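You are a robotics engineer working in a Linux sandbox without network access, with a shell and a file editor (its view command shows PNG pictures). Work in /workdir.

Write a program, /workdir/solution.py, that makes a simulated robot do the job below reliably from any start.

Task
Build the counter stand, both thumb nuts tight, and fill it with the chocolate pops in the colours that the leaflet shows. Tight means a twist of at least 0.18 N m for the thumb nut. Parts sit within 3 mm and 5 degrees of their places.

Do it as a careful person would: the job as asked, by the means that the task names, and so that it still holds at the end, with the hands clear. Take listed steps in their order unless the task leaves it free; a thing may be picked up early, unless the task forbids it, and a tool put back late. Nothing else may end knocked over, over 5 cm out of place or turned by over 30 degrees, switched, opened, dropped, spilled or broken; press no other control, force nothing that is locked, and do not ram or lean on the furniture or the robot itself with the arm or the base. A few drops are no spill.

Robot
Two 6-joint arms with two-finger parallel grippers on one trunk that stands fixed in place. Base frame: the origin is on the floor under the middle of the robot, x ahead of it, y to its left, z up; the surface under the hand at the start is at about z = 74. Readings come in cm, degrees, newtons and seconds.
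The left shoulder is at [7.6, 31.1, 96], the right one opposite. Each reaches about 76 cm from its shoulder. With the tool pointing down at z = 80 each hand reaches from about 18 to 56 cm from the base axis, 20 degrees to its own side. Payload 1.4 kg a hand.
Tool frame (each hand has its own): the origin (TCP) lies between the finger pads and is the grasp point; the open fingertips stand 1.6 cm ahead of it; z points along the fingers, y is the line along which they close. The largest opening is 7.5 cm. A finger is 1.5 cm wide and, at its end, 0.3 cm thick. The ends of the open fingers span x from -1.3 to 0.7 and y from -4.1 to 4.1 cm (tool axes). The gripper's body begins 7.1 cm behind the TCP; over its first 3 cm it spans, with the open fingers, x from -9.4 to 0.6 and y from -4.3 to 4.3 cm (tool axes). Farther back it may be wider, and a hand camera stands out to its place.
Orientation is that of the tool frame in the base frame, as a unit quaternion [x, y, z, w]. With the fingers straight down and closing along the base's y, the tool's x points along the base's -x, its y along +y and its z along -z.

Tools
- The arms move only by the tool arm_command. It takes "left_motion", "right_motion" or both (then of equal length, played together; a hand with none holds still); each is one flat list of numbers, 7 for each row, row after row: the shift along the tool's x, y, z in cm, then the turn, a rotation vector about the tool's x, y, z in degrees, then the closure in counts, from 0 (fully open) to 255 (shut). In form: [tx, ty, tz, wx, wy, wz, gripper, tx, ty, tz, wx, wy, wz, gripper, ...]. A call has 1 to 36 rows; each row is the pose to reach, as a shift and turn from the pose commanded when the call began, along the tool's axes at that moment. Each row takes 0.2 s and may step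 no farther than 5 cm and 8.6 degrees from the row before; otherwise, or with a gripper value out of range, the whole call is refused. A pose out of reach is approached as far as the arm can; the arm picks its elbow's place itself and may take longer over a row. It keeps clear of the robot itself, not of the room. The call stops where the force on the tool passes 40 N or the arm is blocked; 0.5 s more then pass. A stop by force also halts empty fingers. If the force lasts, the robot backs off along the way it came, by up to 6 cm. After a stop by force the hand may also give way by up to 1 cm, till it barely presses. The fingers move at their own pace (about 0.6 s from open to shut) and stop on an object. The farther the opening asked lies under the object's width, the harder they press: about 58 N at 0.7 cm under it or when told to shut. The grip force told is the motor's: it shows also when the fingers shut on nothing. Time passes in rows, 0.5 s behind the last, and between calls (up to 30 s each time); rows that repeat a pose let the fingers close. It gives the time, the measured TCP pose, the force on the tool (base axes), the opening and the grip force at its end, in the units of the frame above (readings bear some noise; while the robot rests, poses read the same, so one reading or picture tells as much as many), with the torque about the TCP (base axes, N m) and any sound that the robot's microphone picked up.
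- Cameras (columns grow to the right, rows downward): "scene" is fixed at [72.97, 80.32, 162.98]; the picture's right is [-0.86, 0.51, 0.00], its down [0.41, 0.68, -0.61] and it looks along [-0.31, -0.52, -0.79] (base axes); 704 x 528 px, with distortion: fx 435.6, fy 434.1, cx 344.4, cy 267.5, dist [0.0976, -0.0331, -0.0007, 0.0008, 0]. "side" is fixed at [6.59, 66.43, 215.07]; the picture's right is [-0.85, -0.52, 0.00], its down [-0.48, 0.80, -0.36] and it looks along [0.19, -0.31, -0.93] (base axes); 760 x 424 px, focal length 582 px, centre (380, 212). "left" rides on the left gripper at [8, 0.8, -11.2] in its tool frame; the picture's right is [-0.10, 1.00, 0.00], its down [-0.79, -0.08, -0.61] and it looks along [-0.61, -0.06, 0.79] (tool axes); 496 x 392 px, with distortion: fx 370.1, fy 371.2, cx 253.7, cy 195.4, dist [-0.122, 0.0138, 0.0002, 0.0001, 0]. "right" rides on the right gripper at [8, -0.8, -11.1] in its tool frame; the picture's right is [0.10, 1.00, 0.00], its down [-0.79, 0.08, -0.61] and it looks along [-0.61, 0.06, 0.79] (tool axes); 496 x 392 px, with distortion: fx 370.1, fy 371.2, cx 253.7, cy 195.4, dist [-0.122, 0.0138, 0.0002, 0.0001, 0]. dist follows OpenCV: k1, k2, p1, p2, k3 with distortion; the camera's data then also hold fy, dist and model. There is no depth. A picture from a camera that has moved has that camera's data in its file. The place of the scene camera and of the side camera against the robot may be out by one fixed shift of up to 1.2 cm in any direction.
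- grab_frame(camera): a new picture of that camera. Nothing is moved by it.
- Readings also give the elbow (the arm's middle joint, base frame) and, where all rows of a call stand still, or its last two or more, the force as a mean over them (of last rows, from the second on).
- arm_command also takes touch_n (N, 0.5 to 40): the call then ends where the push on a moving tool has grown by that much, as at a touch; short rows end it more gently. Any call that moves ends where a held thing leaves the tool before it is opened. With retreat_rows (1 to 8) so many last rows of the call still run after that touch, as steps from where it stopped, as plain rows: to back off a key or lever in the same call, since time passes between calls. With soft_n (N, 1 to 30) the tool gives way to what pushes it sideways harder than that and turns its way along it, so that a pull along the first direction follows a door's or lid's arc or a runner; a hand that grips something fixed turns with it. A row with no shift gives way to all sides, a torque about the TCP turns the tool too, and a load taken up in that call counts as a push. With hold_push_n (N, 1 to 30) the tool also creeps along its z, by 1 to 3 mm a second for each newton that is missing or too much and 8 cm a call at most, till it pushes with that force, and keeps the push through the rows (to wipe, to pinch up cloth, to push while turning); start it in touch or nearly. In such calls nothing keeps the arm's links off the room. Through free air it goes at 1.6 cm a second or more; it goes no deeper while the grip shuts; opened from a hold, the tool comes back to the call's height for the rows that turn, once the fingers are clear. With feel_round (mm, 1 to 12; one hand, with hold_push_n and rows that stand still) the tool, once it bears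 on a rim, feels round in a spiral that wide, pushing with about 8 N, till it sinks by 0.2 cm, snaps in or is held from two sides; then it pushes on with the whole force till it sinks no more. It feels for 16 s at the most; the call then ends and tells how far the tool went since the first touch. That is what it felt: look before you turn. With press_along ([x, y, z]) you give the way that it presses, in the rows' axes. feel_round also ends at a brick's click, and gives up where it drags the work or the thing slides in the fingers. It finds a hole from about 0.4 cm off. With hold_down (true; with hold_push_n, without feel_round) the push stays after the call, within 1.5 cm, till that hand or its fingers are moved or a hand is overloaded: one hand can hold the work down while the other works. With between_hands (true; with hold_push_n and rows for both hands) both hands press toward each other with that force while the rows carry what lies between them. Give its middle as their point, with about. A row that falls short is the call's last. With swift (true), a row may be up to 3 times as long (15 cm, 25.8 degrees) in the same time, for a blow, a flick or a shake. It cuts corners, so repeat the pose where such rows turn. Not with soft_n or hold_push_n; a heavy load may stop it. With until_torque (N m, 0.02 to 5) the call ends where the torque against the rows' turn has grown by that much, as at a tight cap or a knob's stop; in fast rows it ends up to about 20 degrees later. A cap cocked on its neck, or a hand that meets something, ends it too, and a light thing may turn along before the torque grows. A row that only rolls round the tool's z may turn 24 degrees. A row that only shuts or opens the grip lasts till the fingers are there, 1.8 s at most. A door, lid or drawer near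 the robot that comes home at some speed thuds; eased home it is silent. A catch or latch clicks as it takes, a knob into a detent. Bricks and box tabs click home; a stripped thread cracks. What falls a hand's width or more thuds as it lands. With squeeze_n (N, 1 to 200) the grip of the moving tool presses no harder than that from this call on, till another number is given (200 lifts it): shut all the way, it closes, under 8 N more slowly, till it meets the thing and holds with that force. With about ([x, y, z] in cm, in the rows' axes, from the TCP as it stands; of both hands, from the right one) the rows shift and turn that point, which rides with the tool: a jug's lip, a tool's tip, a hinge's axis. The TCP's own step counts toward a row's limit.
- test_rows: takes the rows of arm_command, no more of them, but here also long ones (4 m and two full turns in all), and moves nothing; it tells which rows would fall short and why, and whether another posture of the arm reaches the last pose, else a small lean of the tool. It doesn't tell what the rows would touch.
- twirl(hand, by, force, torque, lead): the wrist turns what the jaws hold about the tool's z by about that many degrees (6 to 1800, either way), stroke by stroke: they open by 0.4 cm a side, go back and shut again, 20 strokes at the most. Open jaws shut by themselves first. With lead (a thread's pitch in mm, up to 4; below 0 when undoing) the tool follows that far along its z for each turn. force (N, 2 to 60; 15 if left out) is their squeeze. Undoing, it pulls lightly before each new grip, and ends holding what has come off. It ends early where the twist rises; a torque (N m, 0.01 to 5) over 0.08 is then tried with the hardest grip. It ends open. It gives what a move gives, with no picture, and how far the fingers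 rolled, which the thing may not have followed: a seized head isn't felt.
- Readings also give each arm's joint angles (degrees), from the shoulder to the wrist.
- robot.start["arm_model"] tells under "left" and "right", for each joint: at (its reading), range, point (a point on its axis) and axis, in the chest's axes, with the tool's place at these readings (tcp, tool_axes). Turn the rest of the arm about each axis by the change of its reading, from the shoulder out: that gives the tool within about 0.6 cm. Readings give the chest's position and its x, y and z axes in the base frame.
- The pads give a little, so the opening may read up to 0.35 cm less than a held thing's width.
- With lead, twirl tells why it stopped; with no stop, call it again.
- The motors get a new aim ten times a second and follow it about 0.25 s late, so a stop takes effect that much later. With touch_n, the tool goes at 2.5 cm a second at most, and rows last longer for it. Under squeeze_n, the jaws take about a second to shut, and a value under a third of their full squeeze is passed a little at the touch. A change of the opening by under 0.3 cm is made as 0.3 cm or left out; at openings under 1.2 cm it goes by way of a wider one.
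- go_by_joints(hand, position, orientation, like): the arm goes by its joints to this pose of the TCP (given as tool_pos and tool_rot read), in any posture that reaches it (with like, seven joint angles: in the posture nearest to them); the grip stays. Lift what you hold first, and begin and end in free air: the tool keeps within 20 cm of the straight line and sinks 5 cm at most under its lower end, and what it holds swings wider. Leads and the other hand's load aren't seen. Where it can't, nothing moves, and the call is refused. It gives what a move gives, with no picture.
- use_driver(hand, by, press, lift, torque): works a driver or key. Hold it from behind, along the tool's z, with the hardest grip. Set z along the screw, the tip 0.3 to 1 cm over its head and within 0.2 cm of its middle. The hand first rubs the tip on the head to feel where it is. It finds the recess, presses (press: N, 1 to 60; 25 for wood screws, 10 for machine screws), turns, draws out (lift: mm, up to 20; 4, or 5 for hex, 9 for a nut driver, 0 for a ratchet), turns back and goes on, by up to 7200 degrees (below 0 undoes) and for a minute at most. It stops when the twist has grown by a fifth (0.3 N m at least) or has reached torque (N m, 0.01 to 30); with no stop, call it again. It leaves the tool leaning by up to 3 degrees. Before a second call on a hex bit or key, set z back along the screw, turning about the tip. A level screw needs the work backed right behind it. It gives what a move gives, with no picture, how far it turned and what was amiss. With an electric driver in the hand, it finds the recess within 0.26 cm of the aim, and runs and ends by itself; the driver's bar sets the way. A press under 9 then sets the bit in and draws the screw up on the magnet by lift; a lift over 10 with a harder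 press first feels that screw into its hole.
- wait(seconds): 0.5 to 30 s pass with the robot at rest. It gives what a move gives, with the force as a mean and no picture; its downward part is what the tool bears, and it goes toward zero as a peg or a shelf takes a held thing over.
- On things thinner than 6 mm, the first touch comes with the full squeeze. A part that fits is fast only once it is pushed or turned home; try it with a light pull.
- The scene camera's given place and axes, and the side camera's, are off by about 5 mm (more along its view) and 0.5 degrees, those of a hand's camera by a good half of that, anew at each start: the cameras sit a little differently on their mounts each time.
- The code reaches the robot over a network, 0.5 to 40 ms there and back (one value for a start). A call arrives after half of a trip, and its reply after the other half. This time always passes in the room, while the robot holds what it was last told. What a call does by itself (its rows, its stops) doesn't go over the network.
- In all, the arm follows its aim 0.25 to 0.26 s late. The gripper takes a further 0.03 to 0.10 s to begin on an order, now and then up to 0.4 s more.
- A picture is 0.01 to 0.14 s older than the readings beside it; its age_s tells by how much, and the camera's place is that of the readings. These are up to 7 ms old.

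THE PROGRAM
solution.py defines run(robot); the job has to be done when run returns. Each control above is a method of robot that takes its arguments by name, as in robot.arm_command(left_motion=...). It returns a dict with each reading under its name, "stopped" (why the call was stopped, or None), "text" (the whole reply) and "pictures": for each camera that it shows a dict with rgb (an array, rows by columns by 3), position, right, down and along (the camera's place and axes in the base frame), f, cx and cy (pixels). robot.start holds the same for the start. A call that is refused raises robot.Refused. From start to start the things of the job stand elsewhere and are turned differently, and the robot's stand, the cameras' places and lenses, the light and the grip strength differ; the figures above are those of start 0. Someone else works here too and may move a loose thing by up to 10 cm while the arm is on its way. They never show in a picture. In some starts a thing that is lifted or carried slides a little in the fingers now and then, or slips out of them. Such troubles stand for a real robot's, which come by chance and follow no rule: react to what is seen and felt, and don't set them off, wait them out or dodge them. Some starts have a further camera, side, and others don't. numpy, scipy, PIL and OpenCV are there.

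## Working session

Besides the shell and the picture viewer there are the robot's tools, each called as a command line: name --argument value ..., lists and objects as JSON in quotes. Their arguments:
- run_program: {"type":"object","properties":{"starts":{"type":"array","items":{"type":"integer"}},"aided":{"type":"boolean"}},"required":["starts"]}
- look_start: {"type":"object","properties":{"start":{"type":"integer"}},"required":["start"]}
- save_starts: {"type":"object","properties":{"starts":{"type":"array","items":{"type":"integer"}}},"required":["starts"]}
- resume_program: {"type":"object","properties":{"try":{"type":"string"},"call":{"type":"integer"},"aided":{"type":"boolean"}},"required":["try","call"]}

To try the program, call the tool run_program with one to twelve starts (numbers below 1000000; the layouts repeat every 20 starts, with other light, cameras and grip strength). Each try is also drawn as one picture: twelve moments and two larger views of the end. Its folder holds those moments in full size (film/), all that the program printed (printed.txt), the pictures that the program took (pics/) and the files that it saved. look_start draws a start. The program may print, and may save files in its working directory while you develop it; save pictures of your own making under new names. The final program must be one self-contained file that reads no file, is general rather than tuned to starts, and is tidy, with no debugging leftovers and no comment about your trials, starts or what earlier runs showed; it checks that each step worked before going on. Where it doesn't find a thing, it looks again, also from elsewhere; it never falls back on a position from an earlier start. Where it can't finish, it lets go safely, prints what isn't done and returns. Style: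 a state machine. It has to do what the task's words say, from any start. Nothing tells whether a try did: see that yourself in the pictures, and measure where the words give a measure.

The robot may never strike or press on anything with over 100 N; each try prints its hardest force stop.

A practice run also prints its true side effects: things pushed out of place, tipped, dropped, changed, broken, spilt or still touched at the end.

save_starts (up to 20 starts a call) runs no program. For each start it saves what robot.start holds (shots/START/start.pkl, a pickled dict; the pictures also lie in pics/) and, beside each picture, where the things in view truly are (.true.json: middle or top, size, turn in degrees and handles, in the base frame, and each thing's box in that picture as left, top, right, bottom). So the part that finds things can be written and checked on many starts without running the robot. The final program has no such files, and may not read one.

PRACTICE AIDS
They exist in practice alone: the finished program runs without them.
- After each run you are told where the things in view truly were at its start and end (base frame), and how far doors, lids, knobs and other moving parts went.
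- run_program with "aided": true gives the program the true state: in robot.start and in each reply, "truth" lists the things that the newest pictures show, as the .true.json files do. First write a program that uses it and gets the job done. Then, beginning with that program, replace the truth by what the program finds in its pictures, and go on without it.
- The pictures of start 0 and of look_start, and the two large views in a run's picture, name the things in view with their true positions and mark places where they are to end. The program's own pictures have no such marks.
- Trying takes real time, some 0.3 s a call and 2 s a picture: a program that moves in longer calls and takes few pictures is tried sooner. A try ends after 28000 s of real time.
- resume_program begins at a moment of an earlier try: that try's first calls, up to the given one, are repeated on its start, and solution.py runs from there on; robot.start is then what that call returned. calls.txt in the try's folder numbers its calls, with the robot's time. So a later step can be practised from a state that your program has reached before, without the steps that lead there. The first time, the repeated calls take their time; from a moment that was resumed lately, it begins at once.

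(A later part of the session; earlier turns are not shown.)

```bash
cd /workdir/dev; cat lg.py; cat ev.py; cat show.py; cat dbg.py; cat x9.py
```

```text
from lib import *
import io
class _U(pickle.Unpickler):
    def find_class(s,m,n): return ValueError if n=='Refused' else super().find_class(m,n)
    def persistent_load(s,n): return None if n in('REC','PIC') else Calibration.Sight if n=='Sight' else globals()[n]
def unsnap(run,n): return _U(open('/workdir/runs/%s/s%04d.pkl'%(run,n),'rb')).load()
def log(run): return pickle.load(open('/workdir/runs/%s/log.pkl'%run,'rb'))
def pic(L,n,rig,off=0):
    """picture of call n with the calibration of rig"""
    n-=off;h=L[n][1]['camera'];d=dict(L[n][2]['pictures'][h]);d['rgb']=cv2.imdecode(d['rgb'],1)
    m=n
    while h+'_tool_pos' not in L[m][2]: m-=1
    rig.reply=L[m][2];rig.rested=True
    class R:
        def grab_frame(s,camera): return {'pictures':{h:d}}
    rig.robot=R();return rig.picture(h)
def crop(p,items,centre,half=2.5,size=400):
    u=p.project(centre[None])[0];r=half*p.lens.focal[0]/((centre-p.eye)@p.camera[:3,2]);Z=size/(2*r)
    M=np.array([[Z,0,size/2-Z*u[0]],[0,Z,size/2-Z*u[1]]]);im=cv2.warpAffine(bgr(p),M,(size,size),flags=cv2.INTER_CUBIC)
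    for shape,T,col in items:
        for piece in shape:
            P,N=outline(piece,T,p.eye)
            for v in p.project(P[p.sees(P)]): cv2.circle(im,tuple(int(x) for x in (M@[*v,1])*16),18,col,-1,cv2.LINE_AA,4)
    return im
def snaps(run): return sorted(int(f[-8:-4]) for f in glob.glob('/workdir/runs/%s/s0*.pkl'%run))
"""ev.py run: events of a batch"""
from cs import *
import os,re
for run in sorted(glob.glob('/workdir/runs/%s_start*'%sys.argv[1])):
    D=open(run+'/dbg.txt').read().splitlines();run=os.path.basename(run);print('==',run[-3:],D[-1])
    ev=[(int(l[1:].split()[0]),l[:150]) for l in D if re.search('PRINT (?!The stand)|TEXT|SHORT|NOROUTE|Traceback|STOP (?!.*torque grew)',l)]
    L=log(run);last={}
    for n,(name,k,r) in enumerate(L):
        for t in r.get('truth') or []:
            if t['name']=='stand base':
                c=np.array(t['centre'][:2]+[t['yaw']/5])
                if 'b' in last and norm(c-last['b'])>.6: ev.append((n,'[%d] BASE moved %s since %d'%(n,(c-last['b'])*[1,1,5],last['n'])))
                last['b']=c;last['n']=n
    for n,l in sorted(ev)[:14]:
        st=[x for x in D if ' STATE ' in x and int(x[1:].split()[0])<n]
        print('  ',l,'|',st[-1].split('STATE')[1][:22] if st else '')
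import sys,glob,cv2
from mont import mont
F=[]
for a in sys.argv[3:]:
    r,p=a.split(':');
    for q in p.split(','): F+=sorted(glob.glob('/workdir/runs/%s/d%04d_*.jpg'%(r,int(q))))
mont([cv2.imread(f) for f in F],int(sys.argv[1]),'/workdir/v/a.png',float(sys.argv[2]),[f[-26:-4] for f in F])

# ---- development harness
import pickle,time,traceback
np.set_printoptions(precision=2,suppress=True,linewidth=220)
cv2.setNumThreads(1)
class Abort(BaseException): pass
MAXCALLS=2600
class Recorder:
    def __init__(s,robot):
        s._r=robot;s.start=robot.start;s.Refused=robot.Refused;s.log=[('start',{},robot.start)];s.n=0;s.mark=0;s.truth={};s.clock=robot.start.get('clock',0);s.take(robot.start)
    def take(s,r):
        s.clock=r.get('clock',s.clock)
        if r.get('truth'): s.last_truth=r['truth']
    def __getattr__(s,name):
        f=getattr(s._r,name)
        def call(**k):
            if s.n>MAXCALLS or s.n>getattr(s,'mark',0)+330: raise Abort
            r=f(**k);s.n+=1;s.take(r);d=dict(r)
            if d.get('pictures'): d['pictures']={c:{**p,'rgb':cv2.imencode('.png',p['rgb'])[1]} for c,p in d['pictures'].items()}
            s.log.append((name,k,d))
            if r.get('stopped'): say('STOP',r['stopped'])
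            if 'out of reach' in r.get('text',''): say('SHORT',[l[-120:] for l in r['text'].splitlines() if 'out of reach' in l])
            if any(w in r.get('text','').lower() for w in('sound','hear','thud','click','crack')): say('TEXT',[l for l in r['text'].splitlines() if any(w in l.lower() for w in('sound','hear','thud','click','crack'))])
            return r
        return call
REC=None
def say(*a):
    with open('dbg.txt','a') as f: print('[%d %.0fs]'%(REC.n,REC.clock),*[('%.2f'%x if isinstance(x,float) else x) for x in a],file=f)
def overlay(p,items,name,centre=None,Z=2):
    im=cv2.cvtColor(np.clip((p.rgb/255.)**.8*255,0,255).astype(np.uint8),cv2.COLOR_RGB2BGR);im=cv2.resize(im,None,fx=Z,fy=Z,interpolation=cv2.INTER_CUBIC)
    for shape,T,col in items:
        for piece in shape:
            P,N=outline(piece,T,p.eye)
            for u in p.project(P[p.sees(P)]): cv2.circle(im,tuple(int(v) for v in((u+.5)*Z-.5)*16),18,col,-1,cv2.LINE_AA,4)
    cv2.imwrite('d%04d_%s.jpg'%(REC.n,name),im,[1,92])
def harness(robot,body):
    global REC
    REC=Recorder(robot);t=time.process_time()
    try: body(REC)
    except Abort: say('ABORT')
    except Exception: say(traceback.format_exc());print(traceback.format_exc()[-700:])
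    finally:
        say('END cpu',time.process_time()-t,'MB',__import__('resource').getrusage(0).ru_maxrss//1024);pickle.dump(CASES,open('cases.pkl','wb'));pickle.dump(REC.log,open('log.pkl','wb'))
import io
class _P(pickle.Pickler):
    def persistent_id(s,o):
        if isinstance(o,type) and o.__name__ in globals() and globals()[o.__name__] is o and o.__name__ not in('Rotation',): return o.__name__
        if o is Calibration.Sight: return 'Sight'
        if isinstance(o,Recorder): return 'REC'
        if isinstance(o,Picture): return 'PIC'
class _U(pickle.Unpickler):
    def persistent_load(s,n): return REC if n=='REC' else None if n=='PIC' else Calibration.Sight if n=='Sight' else globals()[n]
def snap(o,rig):
    r=rig.reply;rig.reply={k:v for k,v in r.items() if k!='pictures'};_P(open('s%04d.pkl'%REC.n,'wb')).dump(o);rig.reply=r
def unsnap(run,n):
    REC.n=n;return _U(open('/workdir/runs/%s/s%04d.pkl'%(run,n),'rb')).load()
def tell(name,near=None,stand=None):
    """true centre of a thing in the true stand frame"""
    T=[t for r in REC.log[-3:] for t in r[2].get('truth') or []][::-1];b=[t for t in T if t['name']=='stand base']
    if not b: return None
    S=flat(*b[0]['centre'][:2],b[0]['yaw']+90);C=[(apply(inv(S),np.array(t['centre'],float)),t['tilt'],t['yaw']) for t in T if name in t['name']]
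    return min(C,key=lambda c:norm(c[0]-near)) if C else None
def wrap(cls,name,after=None,before=None):
    f=getattr(cls,name) if cls else globals()[name]
    def g(*a,**k):
        m=before and before(*a,**k);r=f(*a,**k);after and after(r,m,*a,**k);return r
    setattr(cls,name,g) if cls else globals().__setitem__(name,g)
wrap(None,'fit_camera',lambda r,C,p,shape,T,reach:say(' cam',p.hand,'reach %d'%reach,r[2].sum(),len(r[2]),twist_to(C,p.camera)),lambda p,*a:p.camera)
def _refit(r,m,P,kind,T,*a):
    say(' refit',kind,twist_to(T,r[0]),float(r[1]))
    for p in P: overlay(p,[(SHAPES[kind],r[0],(0,0,255))]+([(BASE_SHAPE,p.camera@inv(p.on_stand),(255,255,0))] if p.on_stand is not None else []),p.hand)
wrap(None,'refit',_refit)
def _slide(r,m,g,h,T,*a,**k): say('  slide',h,'aim-now',twist_to(g.tool(h),g.aimed(h)),'at',g.tool(h)[:3,3],'F',np.array(g.reply[h+'_wrist_force']).round(0))
wrap(Rig,'slide',_slide)
wrap(Rig,'set_gap',lambda r,m,g,h,*a,**k:say('  gap',h,a,r,g.reply[h+'_gripper_force']))
CASES=[]
def _numbered(r,m,g,h): r.n=len(REC.log)-1
wrap(Rig,'picture',_numbered)
def _case(r,m,P,kind,T,doubt,reach):
    f=sys._getframe(1);names=[]
    while f and len(names)<12: names.append(f.f_code.co_name);f=f.f_back
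    names=[n for n in names if n!='g']
    CASES.append(dict(n=len(REC.log)-1,who=names[:3],kind=kind,T=T,doubt=doubt,reach=reach,result=r,stand=JOB.scene.stand,tool={h:JOB.rig.tool(h) for h in HANDS},solids=[tuple(s) for s in JOB.scene.solids()],
        pics=[dict(n=p.n,hand=p.hand,q=p.q,gap=p.gap,camera=p.camera,doubt=p.doubt,blockers=p.blockers,on_stand=p.on_stand,tones=list(p.lens.table_tones)) for p in P]))
    if len(CASES)%10==0: pickle.dump(CASES,open('cases.pkl','wb'))
import sys
wrap(None,'refit',_case)
wrap(Job,'run',None,lambda j,s:globals().__setitem__('JOB',j))
def _state(name):
    def before(j):
        REC.mark=REC.n
        if REC.clock>MAXT: raise Abort
        say('STATE',name,j.slot and (j.slot.kind,j.slot.x,float(j.slot.y)));snap(j,j.rig)
        if name=='drag': say('PLAN drag',j.thing.kind,j.thing.point,j.plan.shift,'tilt %.0f'%angle_between(j.plan.first[:3,2],-EZ))
        if name=='pick': say('PLAN',j.thing.kind,j.thing.point,j.plan.hand,float(j.plan.merit),'relay' if j.resting else '','w',j.plan.width,'tilt %.0f'%angle_between((j.thing.pose@inv(j.plan.grip))[:3,2],-EZ),'%.0f'%angle_between((j.plan.target@inv(j.plan.grip))[:3,2],-EZ))
    def after(r,m,j):
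        if name=='survey': say('STOCK',[(t.kind,t.point.round(1).tolist(),round(float(t.merit),2)) for t in j.scene.loose],len(j.scene.spots),[t.kind for t in j.endangered],''.join(s.kind[0] for s in j.slots))
    wrap(Job,name,after,before);getattr(Job,name).__name__=name
for _n in 'survey drag pick set_down put put_aside screw recover check finish'.split(): _state(_n)
wrap(Job,'seen_at',lambda r,m,j,slot,seat,P:say('SEEN',slot.kind,r[0].point-seat[:3,3],'tilt %.1f'%angle_between(r[0].pose[:3,2],EZ),float(r[0].merit),bool(r[1]),'TRUE',tell(slot.kind,r[0].point-2.95*EZ*(slot.kind in FLAVOURS))))
def _route(r,m,g,h,goal,solids):
    if r is None: say('NOROUTE',h,g.q(h),goal,g.room(h,np.array([g.q(h),goal]),solids));_P(open('route%04d.pkl'%REC.n,'wb')).dump((h,goal,solids,{k:v for k,v in g.reply.items() if k!='pictures'},g.load,g.calibration))
wrap(Rig,'route',_route)
def _true(H):
    T=inv(H.scene.stand)@H.rig.tool(H.hold.hand)@H.hold.grip;c=apply(T,-2.95*EZ*(H.hold.kind in FLAVOURS));return c,'%.1f'%angle_between(T[:3,2],EZ),'TRUE',tell(H.hold.kind,c)
wrap(Hands,'measure',lambda r,m,H,P:say(' MEAS',*_true(H)))
wrap(Hands,'lower',lambda r,m,H,goal,mouth,*a:say('LOWER',H.hold.kind,float(r),'mouth',float(mouth),twist_to(H.rig.tool(H.hold.hand),goal),*_true(H)))
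wrap(Hands,'station_watcher',lambda r,m,H,o:say(' WATCH',bool(crosswise(H.rig.calibration.camera(OTHER[H.hold.hand],H.rig.q(OTHER[H.hold.hand]))[:3,3],o,H.held_pose()[:3,3]).min()>.5)))
wrap(Hands,'in_socket',lambda r,m,H,s:say('INSOCK',bool(r)))
wrap(Hands,'rub',lambda r,m,H,g:say('RUB',r,*_true(H)))
wrap(Hands,'nut_height',lambda r,m,H,h,slot:say(' NUT',float(r),tell('nut',np.array(slot[1:4]))))
wrap(Hands,'wind',lambda r,m,H,h,first,c,span,p,i:say(' WIND',r,h,span,'tilt %.0f'%angle_between(first[:3,2],-EZ)))
wrap(Rig,'trace',lambda r,m,g,h,P,*a,**k:'until_torque' in k and say('  turn',twist_to(g.tool(h),P[-1]),'F',np.array(g.reply[h+'_wrist_force']).round(0),'Mz',g.twist(h),'gap',g.gap(h),g.reply[h+'_gripper_force']))
_print=print
def print(*a,**k):
    _print(*a,**k)
    if 'file' not in k:
        say('PRINT',*a);e=sys.exc_info()[1]
        if e is not None and not isinstance(e,Setback): say(traceback.format_exc())
        if sum(JOB.setbacks.values())>=MAXSET or REC.clock>MAXT: raise Abort
MAXSET=9;MAXT=3000
RESUME=None
MODE='all'
def body(robot):
    if RESUME: j=unsnap(*RESUME[:2]);j.rig.reply=robot.start;j.run(getattr(j,RESUME[2]))
    else:
        j=Job(robot)
        if MODE=='pops':
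            f=Job.survey
            def survey(j):
                r=f(j);j.slots=[s for s in j.slots if s.x<0];return r
            Job.survey=survey
        j.run(j.start)
def run(robot): harness(robot,body)
```

```bash
cd /workdir; cat src/p4.py
```

```text
# ---------------------------------------------------------------------------- room and clearance

# A box or, if round, a cylinder about z, with half sizes and grown by a radius.
Solid = namedtuple('Solid', 'pose half radius round')
FAR = 3.0


class Unknown(Solid):
    """Room that things not yet found may take."""


def block(T, half_x, half_y, low, high):
    return Solid(T @ pose(p=[0, 0, (low + high) / 2]), np.array([half_x, half_y, (high - low) / 2]), 0, False)


def post(T, x, y, radius, low, high):
    return Solid(T @ pose(p=[x, y, (low + high) / 2]), np.array([radius, radius, (high - low) / 2]), 0, True)


def globe(centre, radius):
    return Solid(pose(p=centre), np.zeros(3), radius, False)


def solids_of(kind, T):
    if kind in FLAVOURS:
        return [globe(T[:3, 3], BALL + 0.05), post(T, 0, 0, STICK_RADIUS, -STICK, 0)]
    if kind in ROUND:
        radius, half = ROUND[kind]
        return [post(T, 0, 0, radius, -half, half)]
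    if kind == 'shelf':
        return [block(T, 2, 14.8, -0.5, 0.5)] + [post(T, 0, y, 0.7, 0, 0.5 + SOCKET) for y in SHELF_ROW]
    if kind == 'base':
        return ([block(T, 7, 15, 0, BASE_TOP)] + [post(T, -ROW_X, y, 0.7, 0, BASE_TOP + SOCKET) for y in BASE_ROW]
                + [post(T, ROW_X, y, 0.4, 0, ROD_TOP) for y in (ROD_Y, -ROD_Y)])
    if kind == 'leaflet':
        return [block(T @ PAGE @ pose(p=10 * EX), 10, 21.2, -1, 30)]
    if kind == 'rest':
        return [block(T, 0.6, 9.6, 0, 1.2)] + [block(T @ pose(p=y * EY), 2.5, 0.6, 0, 1.2) for y in (9, -9)]
    return [block(T, 4.8, 12.5, 0, 2.6)]


def spheres_of(kind):
    """Spheres that cover a thing while it is carried, in its own frame."""
    if kind == 'shelf':
        return np.vstack([grid([-1.1, 1.1], np.linspace(-14, 14, 19), [0], [1.1]), vec(0, SHELF_ROW, 1.5, 1.1)])
    if kind in FLAVOURS:
        return np.vstack([[0, 0, 0, BALL], vec(0, 0, np.linspace(-2, 0.3 - STICK, 6), 0.4)])
    return vec(0, 0, [-1.6, 0, 1.6], 1.45) if kind == 'pillar' else vec(0, 0, [0], 1.55)


class Thing:
    """Something on the table, and how well it was made out. A pop is whole if its stick was seen."""

    def __init__(self, kind, T, merit=1.0):
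        self.kind, self.pose, self.merit, self.whole = kind, T, merit, True

    @property
    def point(self):
        return self.pose[:3, 3]

    @property
    def solids(self):
        return solids_of(self.kind, self.pose)


def clearance(spheres, solids, floor=TABLE):
    """The least distance, up to FAR, of each set of spheres (..., n, 4) from the solids and the table."""
    rows = spheres.reshape(-1, 4)
    least = np.minimum(rows[:, 2] - rows[:, 3] - floor, FAR)
    low, high = rows[:, :3].T - rows[:, 3] - FAR, rows[:, :3].T + rows[:, 3] + FAR
    lowest, highest = low.min(1, initial=np.inf), high.max(1, initial=-np.inf)
    for solid in solids:
        centre, extent = solid.pose[:3, 3], np.abs(solid.pose[:3, :3]) @ solid.half + solid.radius
        if (centre + extent < lowest).any() or (centre - extent > highest).any():
            continue
        near = np.flatnonzero(low[2] < centre[2] + extent[2])
        for axis in (1, 0):
            near = near[(low[axis, near] < centre[axis] + extent[axis]) & (high[axis, near] > centre[axis] - extent[axis])]
        local = np.abs((rows[near, :3] - centre) @ solid.pose[:3, :3])
        out = vec(norm(local[:, :2]), local[:, 2]) - solid.half[1:] if solid.round else local - solid.half
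        distance = norm(np.maximum(out, 0)) + np.minimum(out.max(1), 0) - solid.radius - rows[near, 3]
        least[near] = np.minimum(least[near], distance)
    return least.reshape(spheres.shape[:-1]).min(-1)


def distance(point, solids):
    return clearance(np.append(point, 0)[None], solids, 0)


def in_sight(eyes, points, solids, spare=0.2):
    """Which eyes (n x 3) have a free line to which points (m x 3)."""
    steps = np.array([0.8, 1.3, 1.9, 2.6, 3.4, 4.3, 5.3, 6.4, 7.6, 9, 10.5, 12, 14, 16, 18, 20, 23, 26])
    lines = eyes[:, None] - points
    probes = points[:, None] + unit(lines)[:, :, None] * np.minimum(steps, norm(lines)[..., None])[..., None]
    return clearance(np.concatenate([probes, np.full(probes.shape[:-1] + (1,), spare)], -1), solids, 0) > 0


def place_spheres(T, spheres):
    centres = apply(T, spheres[:, :3])
    return np.concatenate([centres, np.broadcast_to(spheres[:, 3:], centres.shape[:-1] + (1,))], -1)


def finger_spheres(gap):
    rows = [(1.44, 0.16, -0.5, 0.52, 3), (0.8, 0.21, -0.95, 0.5, 3), (0, 0.27, -1.5, 0.45, 4),
            (-1, 0.35, -2.2, 0.4, 4), (-2.2, 0.52, -2.9, 0.2, 4), (-3.6, 0.8, -4.6, -0.1, 4), (-5.9, 1.2, -9.2, -0.4, 6)]
    return np.vstack([vec(np.linspace(back, front, count), side * (gap / 2 + radius), z, radius)
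                      for z, radius, back, front, count in rows for side in (1, -1)])


PALM_SPHERES = np.vstack([
    grid(np.linspace(-8.3, -0.5, 4), np.linspace(-3.3, 3.3, 4), [-8.2], [1.4]),
    vec(-4.4, 0, [-11, -14, -17], 3.2), [[-8, 0, -10, 2.2]], vec([0.5, 2.2, 3.9, 5.6], 0, -12, 0.9)])
ROBOT_BODY = [block(flat(-2, 0), 18, 46, 6, 16), post(flat(-8, 0), 0, 0, 5, 0, 75), block(flat(-2, 0), 14, 14, 55, 80)]


def hand_spheres(hand, gap):
    camera = np.append(apply(camera_mount(hand), [0, 0, -1]), 1.8)
    return np.vstack([finger_spheres(gap), PALM_SPHERES, camera])


def link_spheres(hand, q):
    """Spheres over the upper arm (the first four), the forearm and the wrist."""
    frames = joint_frames(hand, q)
    return np.concatenate([
        place_spheres(frames[1], vec(0, 0, [0, 8, 16, 24], 4.8)),
        place_spheres(frames[2], vec([3, 9, 15, 20, 24.5], 0, 6, 4.2)),
        place_spheres(frames[3], vec([4, 7.4, 7.4], 0, [3, 4.5, 0], [3.5, 3.8, 3.5]))], -2)


# ------------------------------------------------------------------------------ driving the arms

OPEN, SHUT, NO_LOAD = 7.5, 0.4, np.zeros((0, 4))
PARKED = {hand: np.array([55.0 * SIDE[hand], -25, 15, 65, 0, 0]) for hand in HANDS}


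def closure(gap):
    """The gripper count that leaves this opening."""
    return int(np.clip(round(253 - gap / 0.0301), 0, 255)) if 0 < gap < OPEN else 255 * (gap <= 0)


def straight(A, B, step=0.5):
    """Poses on the straight way from A to B, both included."""
    twist = twist_to(A, B)
    count = int(max(norm(twist[3:]), norm(twist[:3]) / 3) / step) + 2
    return twisted(A, np.linspace(0, 1, count)[:, None] * twist)


def joint_line(stops, step=2.5):
    parts = [np.linspace(a, b, int(np.abs(b - a).max() / step) + 2)[1:] for a, b in zip(stops, stops[1:])]
    return np.vstack([stops[0]] + parts)


def effort(a, b):
    """About how many seconds it takes from one posture to another."""
    return norm((b - a) * [1.3, 1.2, 1.2, 0.8, 1, 1]) / 45


class Rig:
    """The two arms and their cameras, spoken to in true poses."""

    def __init__(self, robot):
        self.robot, self.reply, self.calibration = robot, robot.start, Calibration()
        self.aim = {hand: self.read_pose(hand) for hand in HANDS}
        self.grip = {hand: closure(self.gap(hand) + 0.1) for hand in HANDS}
        self.load = {hand: NO_LOAD for hand in HANDS}
        self.lenses, self.rested = {}, True

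    def read_pose(self, hand):
        return pose(Rotation.from_quat(self.reply[hand + '_tool_rot']).as_matrix(), self.reply[hand + '_tool_pos'])

    def q(self, hand):
        return inverse(hand, self.read_pose(hand))[0]

    def tool(self, hand):
        return self.calibration.tool(hand, self.q(hand))

    def posture(self, hand, T):
        return self.calibration.joints(hand, T)[0]

    def gap(self, hand):
        return self.reply[hand + '_finger_gap']

    def twist(self, hand):
        """The torque on the tool about the upright."""
        return self.reply[hand + '_moment'][2]

    def spheres(self, hand, q=None, gap=None, load=None):
        """Spheres over an arm and what it holds; by default as it stands now."""
        q = self.q(hand) if q is None else q
        own = [hand_spheres(hand, self.gap(hand) if gap is None else gap), self.load[hand] if load is None else load]
        return np.concatenate([link_spheres(hand, q), place_spheres(self.calibration.tool(hand, q), np.vstack(own))], -2)

    def arm_solids(self, hand, spare=1.5):
        """An arm as an obstacle to the other one."""
        coarse = np.vstack([vec([0, -1.5, -2, -7, -2, -7], [0, 0, 3, 3, -3, -3], [0, -3, -7, -7, -7, -7], 3.5),
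                            [[-4.4, 0, -13, 4], [8.5, 0, -12, 2], [3.5, 0, -12, 2]], self.load[hand]])
        spheres = np.vstack([link_spheres(hand, self.q(hand)), place_spheres(self.tool(hand), coarse)])
        return [globe(s[:3], s[3] + spare) for s in spheres]

    def room(self, hand, q, solids, gap=None, load=None):
        """The clearance of postures from the solids, the robot's body and the own upper arm."""
        if np.size(q) > 9000:
            return np.concatenate([self.room(hand, part, solids, gap, load) for part in np.array_split(q, np.size(q) // 4000)])
        spheres = self.spheres(hand, q, gap, load)
        own = norm(spheres[..., :3, None, :3] - spheres[..., None, 12:, :3]) - 5.5 - spheres[..., None, 12:, 3]
        return np.minimum(clearance(spheres[..., 2:, :], solids + ROBOT_BODY), own.min((-1, -2)))

    def send(self, hand, poses, **options):
        """Plays poses, as the arm reads them, one in each row. Tells whether all were played."""
        for first in range(0, len(poses), 36):
            batch = poses[first:first + 36]
            steps = inv(self.aim[hand]) @ batch
            rows = np.column_stack([steps[:, :3, 3], rotvec(steps[:, :3, :3]), np.full(len(batch), self.grip[hand])])
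            self.reply = self.robot.arm_command(**{hand + '_motion': rows.ravel().tolist()}, **options)
            self.aim[hand], self.rested = batch[-1], False
            if self.reply['stopped']:
                self.aim[hand] = self.read_pose(hand)
                return False
        return True

    def follow(self, hand, path, pace=1.0, **options):
        """Moves through a dense path of postures at a share of the top speed, easing in and out."""
        poses = np.concatenate([self.aim[hand][None], forward(hand, path)])
        twists = twist_to(poses[:-1], poses[1:])
        swings = np.abs(np.diff(inverse(hand, poses)[0][:, :4], axis=0)).max(1)
        spans = np.max([norm(twists[:, 3:]) / 4.6, norm(twists[:, :3]) / 8, swings / 7], 0) + 1e-9
        marks = np.append(0, np.cumsum(spans))
        speed = np.ones(1)
        while len(speed) < 2 or speed.sum() * pace < marks[-1]:
            rows = np.arange(len(speed) + 1)
            speed = np.minimum(1, 0.3 * (1 + np.minimum(rows, rows[::-1])))
        wanted = np.cumsum(speed) / speed.sum() * marks[-1]
        at = np.minimum(np.searchsorted(marks, wanted) - 1, len(spans) - 1)
        return self.send(hand, twisted(poses[at], twists[at] * ((wanted - marks[at]) / spans[at])[:, None]), **options)

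    def resync(self, hand):
        """In free air, takes the arm's aim to be where the arm is."""
        self.aim[hand] = self.read_pose(hand)

    def aimed(self, hand):
        """The true pose that the arm is aiming at."""
        return self.calibration.tool(hand, inverse(hand, self.aim[hand])[0])

    def trace(self, hand, poses, pace=0.4, **options):
        return self.follow(hand, self.calibration.joints(hand, poses)[0], pace, **options)

    def slide(self, hand, T, pace=0.4, **options):
        """Moves the aim in a straight line to the true pose T."""
        return self.trace(hand, straight(self.aimed(hand), T)[1:], pace, **options)

    def settle(self, hand, T, points, tolerance, tries=8):
        """In free air, nudges the arm until the given points of the tool lie as they do at T."""
        for attempt in range(tries + 1):
            now = self.tool(hand)
            miss = norm((apply(now, points) - apply(T, points)) * [1, 1, 0.4]).max()
            if miss < tolerance or attempt == tries:
                return miss
            self.resync(hand)
            self.slide(hand, twisted(now, twist_to(now, T) * (1 if attempt == 0 else 0.7)), 0.3)

    def set_gap(self, hand, gap, squeeze=200):
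        self.grip[hand] = closure(gap)
        self.send(hand, self.aim[hand][None], squeeze_n=squeeze)
        return self.gap(hand)

    def route(self, hand, goal, solids):
        """A dense free path of postures from the present one to the goal, or None."""
        start = self.q(hand)
        groups = [[solid for solid in solids if isinstance(solid, Unknown) == unknown] for unknown in (False, True)]
        groups = [(group, self.room(hand, np.array([start, goal]), group)) for group in groups if group]

        def raised(q):
            T = self.calibration.tool(hand, q)
            inward = unit((shoulder(hand) - T[:3, 3]) * [1, 1, 0])
            shifts = np.array([up * EZ + back * inward for up in (4, 9, 16) for back in (0, 4, 10)])
            options, margin = self.calibration.joints(hand, shifted(T, shifts))
            return [[]] + [[option] for option in options[margin > 0]]

        middles = RNG.uniform([-25, -35, -35, 0, -30, -30], [25, 25, 35, 85, 30, 30], (12, 6))
        middles[:, [0, 5]] += (start + goal)[[0, 5]] / 2
        middles = [[]] + [[q] for q in np.clip(middles, JOINT_LOW + 3, JOINT_HIGH - 3)]
        routes = [[start] + a + m + b + [goal] for a in raised(start) for m in middles for b in raised(goal)]
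        routes.sort(key=lambda stops: sum(effort(a, b) + 0.2 for a, b in zip(stops, stops[1:])))
        tips, known = self.calibration.tool(hand, np.array([start, goal]))[:, :3, 3], {}

        def spare(a, b):
            """The least clearance on a leg, apart from what is owed to the tightness of the ends."""
            key = a.tobytes() + b.tobytes()
            if key not in known:
                path = joint_line([a, b], 1.8)
                away = norm(self.calibration.tool(hand, path)[:, None, :3, 3] - tips)
                rooms = [(self.room(hand, path, group), (ends - 0.15 + 0.2 * away).min(1)) for group, ends in groups]
                known[key] = min(room[room < owed].min(initial=FAR) for room, owed in rooms)
            return known[key]

        for needed in (1.8, 0.7):
            for stops in routes:
                if all(spare(a, b) > needed for a, b in zip(stops, stops[1:])):
                    return joint_line(stops)
        return None

    def reach(self, hand, goal, solids, pace=1.0, apart=2.0):
        """Goes to a posture through free air, if there is a way; the other arm makes room if it is not so far apart."""
        other = OTHER[hand]

        def way(least):
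            free = clearance(self.spheres(hand, goal), self.arm_solids(other, least), 0) > 0
            return self.route(hand, goal, solids + self.arm_solids(other)) if free else None

        path = way(apart)
        if path is None:
            if not len(self.load[other]) and effort(self.q(other), PARKED[other]) > 0.2:
                self.go_along(other, self.route(other, PARKED[other], solids + self.arm_solids(hand)))
            path = way(2.0)
        return self.go_along(hand, path, pace)

    def travel(self, hand, goal, solids, pace=1.0):
        """Goes to a posture with room to work, if need be by way of the parked one."""
        if not self.reach(hand, goal, solids, pace, 7):
            if not all(self.reach(hand, q, solids, pace, 7) for q in (PARKED[hand], goal)):
                raise Setback('no free way for the %s arm' % hand)

    def park(self, hand, solids):
        if effort(self.q(hand), PARKED[hand]) > 0.2:
            self.travel(hand, PARKED[hand], solids)

    def go_along(self, hand, path, pace=1.0):
        if path is None:
            return False
        self.resync(hand)
        if not self.follow(hand, path[1:], pace):
            raise Setback('the %s arm was stopped: %s' % (hand, self.reply['stopped']))
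        return True

    def rest(self):
        """Lets the arms come to rest, if they have just moved."""
        if not self.rested:
            self.reply, self.rested = self.robot.wait(seconds=0.5), True

    def picture(self, hand):
        self.rest()
        data = self.robot.grab_frame(camera=hand)['pictures'][hand]
        lens = self.lenses.setdefault(hand, Lens(data))
        lens.learn_table(data['rgb'])
        q, model = self.q(hand), self.calibration
        picture = Picture(data['rgb'], lens, hand, q, self.gap(hand), model.camera(hand, q), model.camera_doubt(hand, q))
        arm = self.spheres(OTHER[hand], load=NO_LOAD)
        local = apply(inv(picture.camera), arm[:, :3])
        picture.blockers = arm[(np.abs(local[:, :2]) < [0.9, 0.72] * local[:, 2:] + 1.5 * arm[:, 3:] + 1).all(1)]
        return picture

    def viewpoints(self, hand, target, near, far, lowest=25, count=3000):
        """Random postures in which the camera has the target in the free top of its picture."""
        rise = np.arcsin(RNG.uniform(np.sin(np.radians(lowest)), 1, count))
        back = heading(RNG.uniform(0, 360, count)) * np.cos(rise)[:, None] + EZ * np.sin(rise)[:, None]
        cameras = along(target + back * RNG.uniform(near, far, (count, 1)), -back, RNG.normal(size=(count, 3)))
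        cameras = cameras @ pose(rot(vec(RNG.uniform(-17, -11, count), RNG.uniform(-10, 10, count), 0)))
        q, margin = self.calibration.joints(hand, cameras @ inv(self.calibration.lens(hand)))
        easy = (margin > 4) & (np.abs(q[:, 0]) < 78)
        return q[easy], cameras[easy]
```

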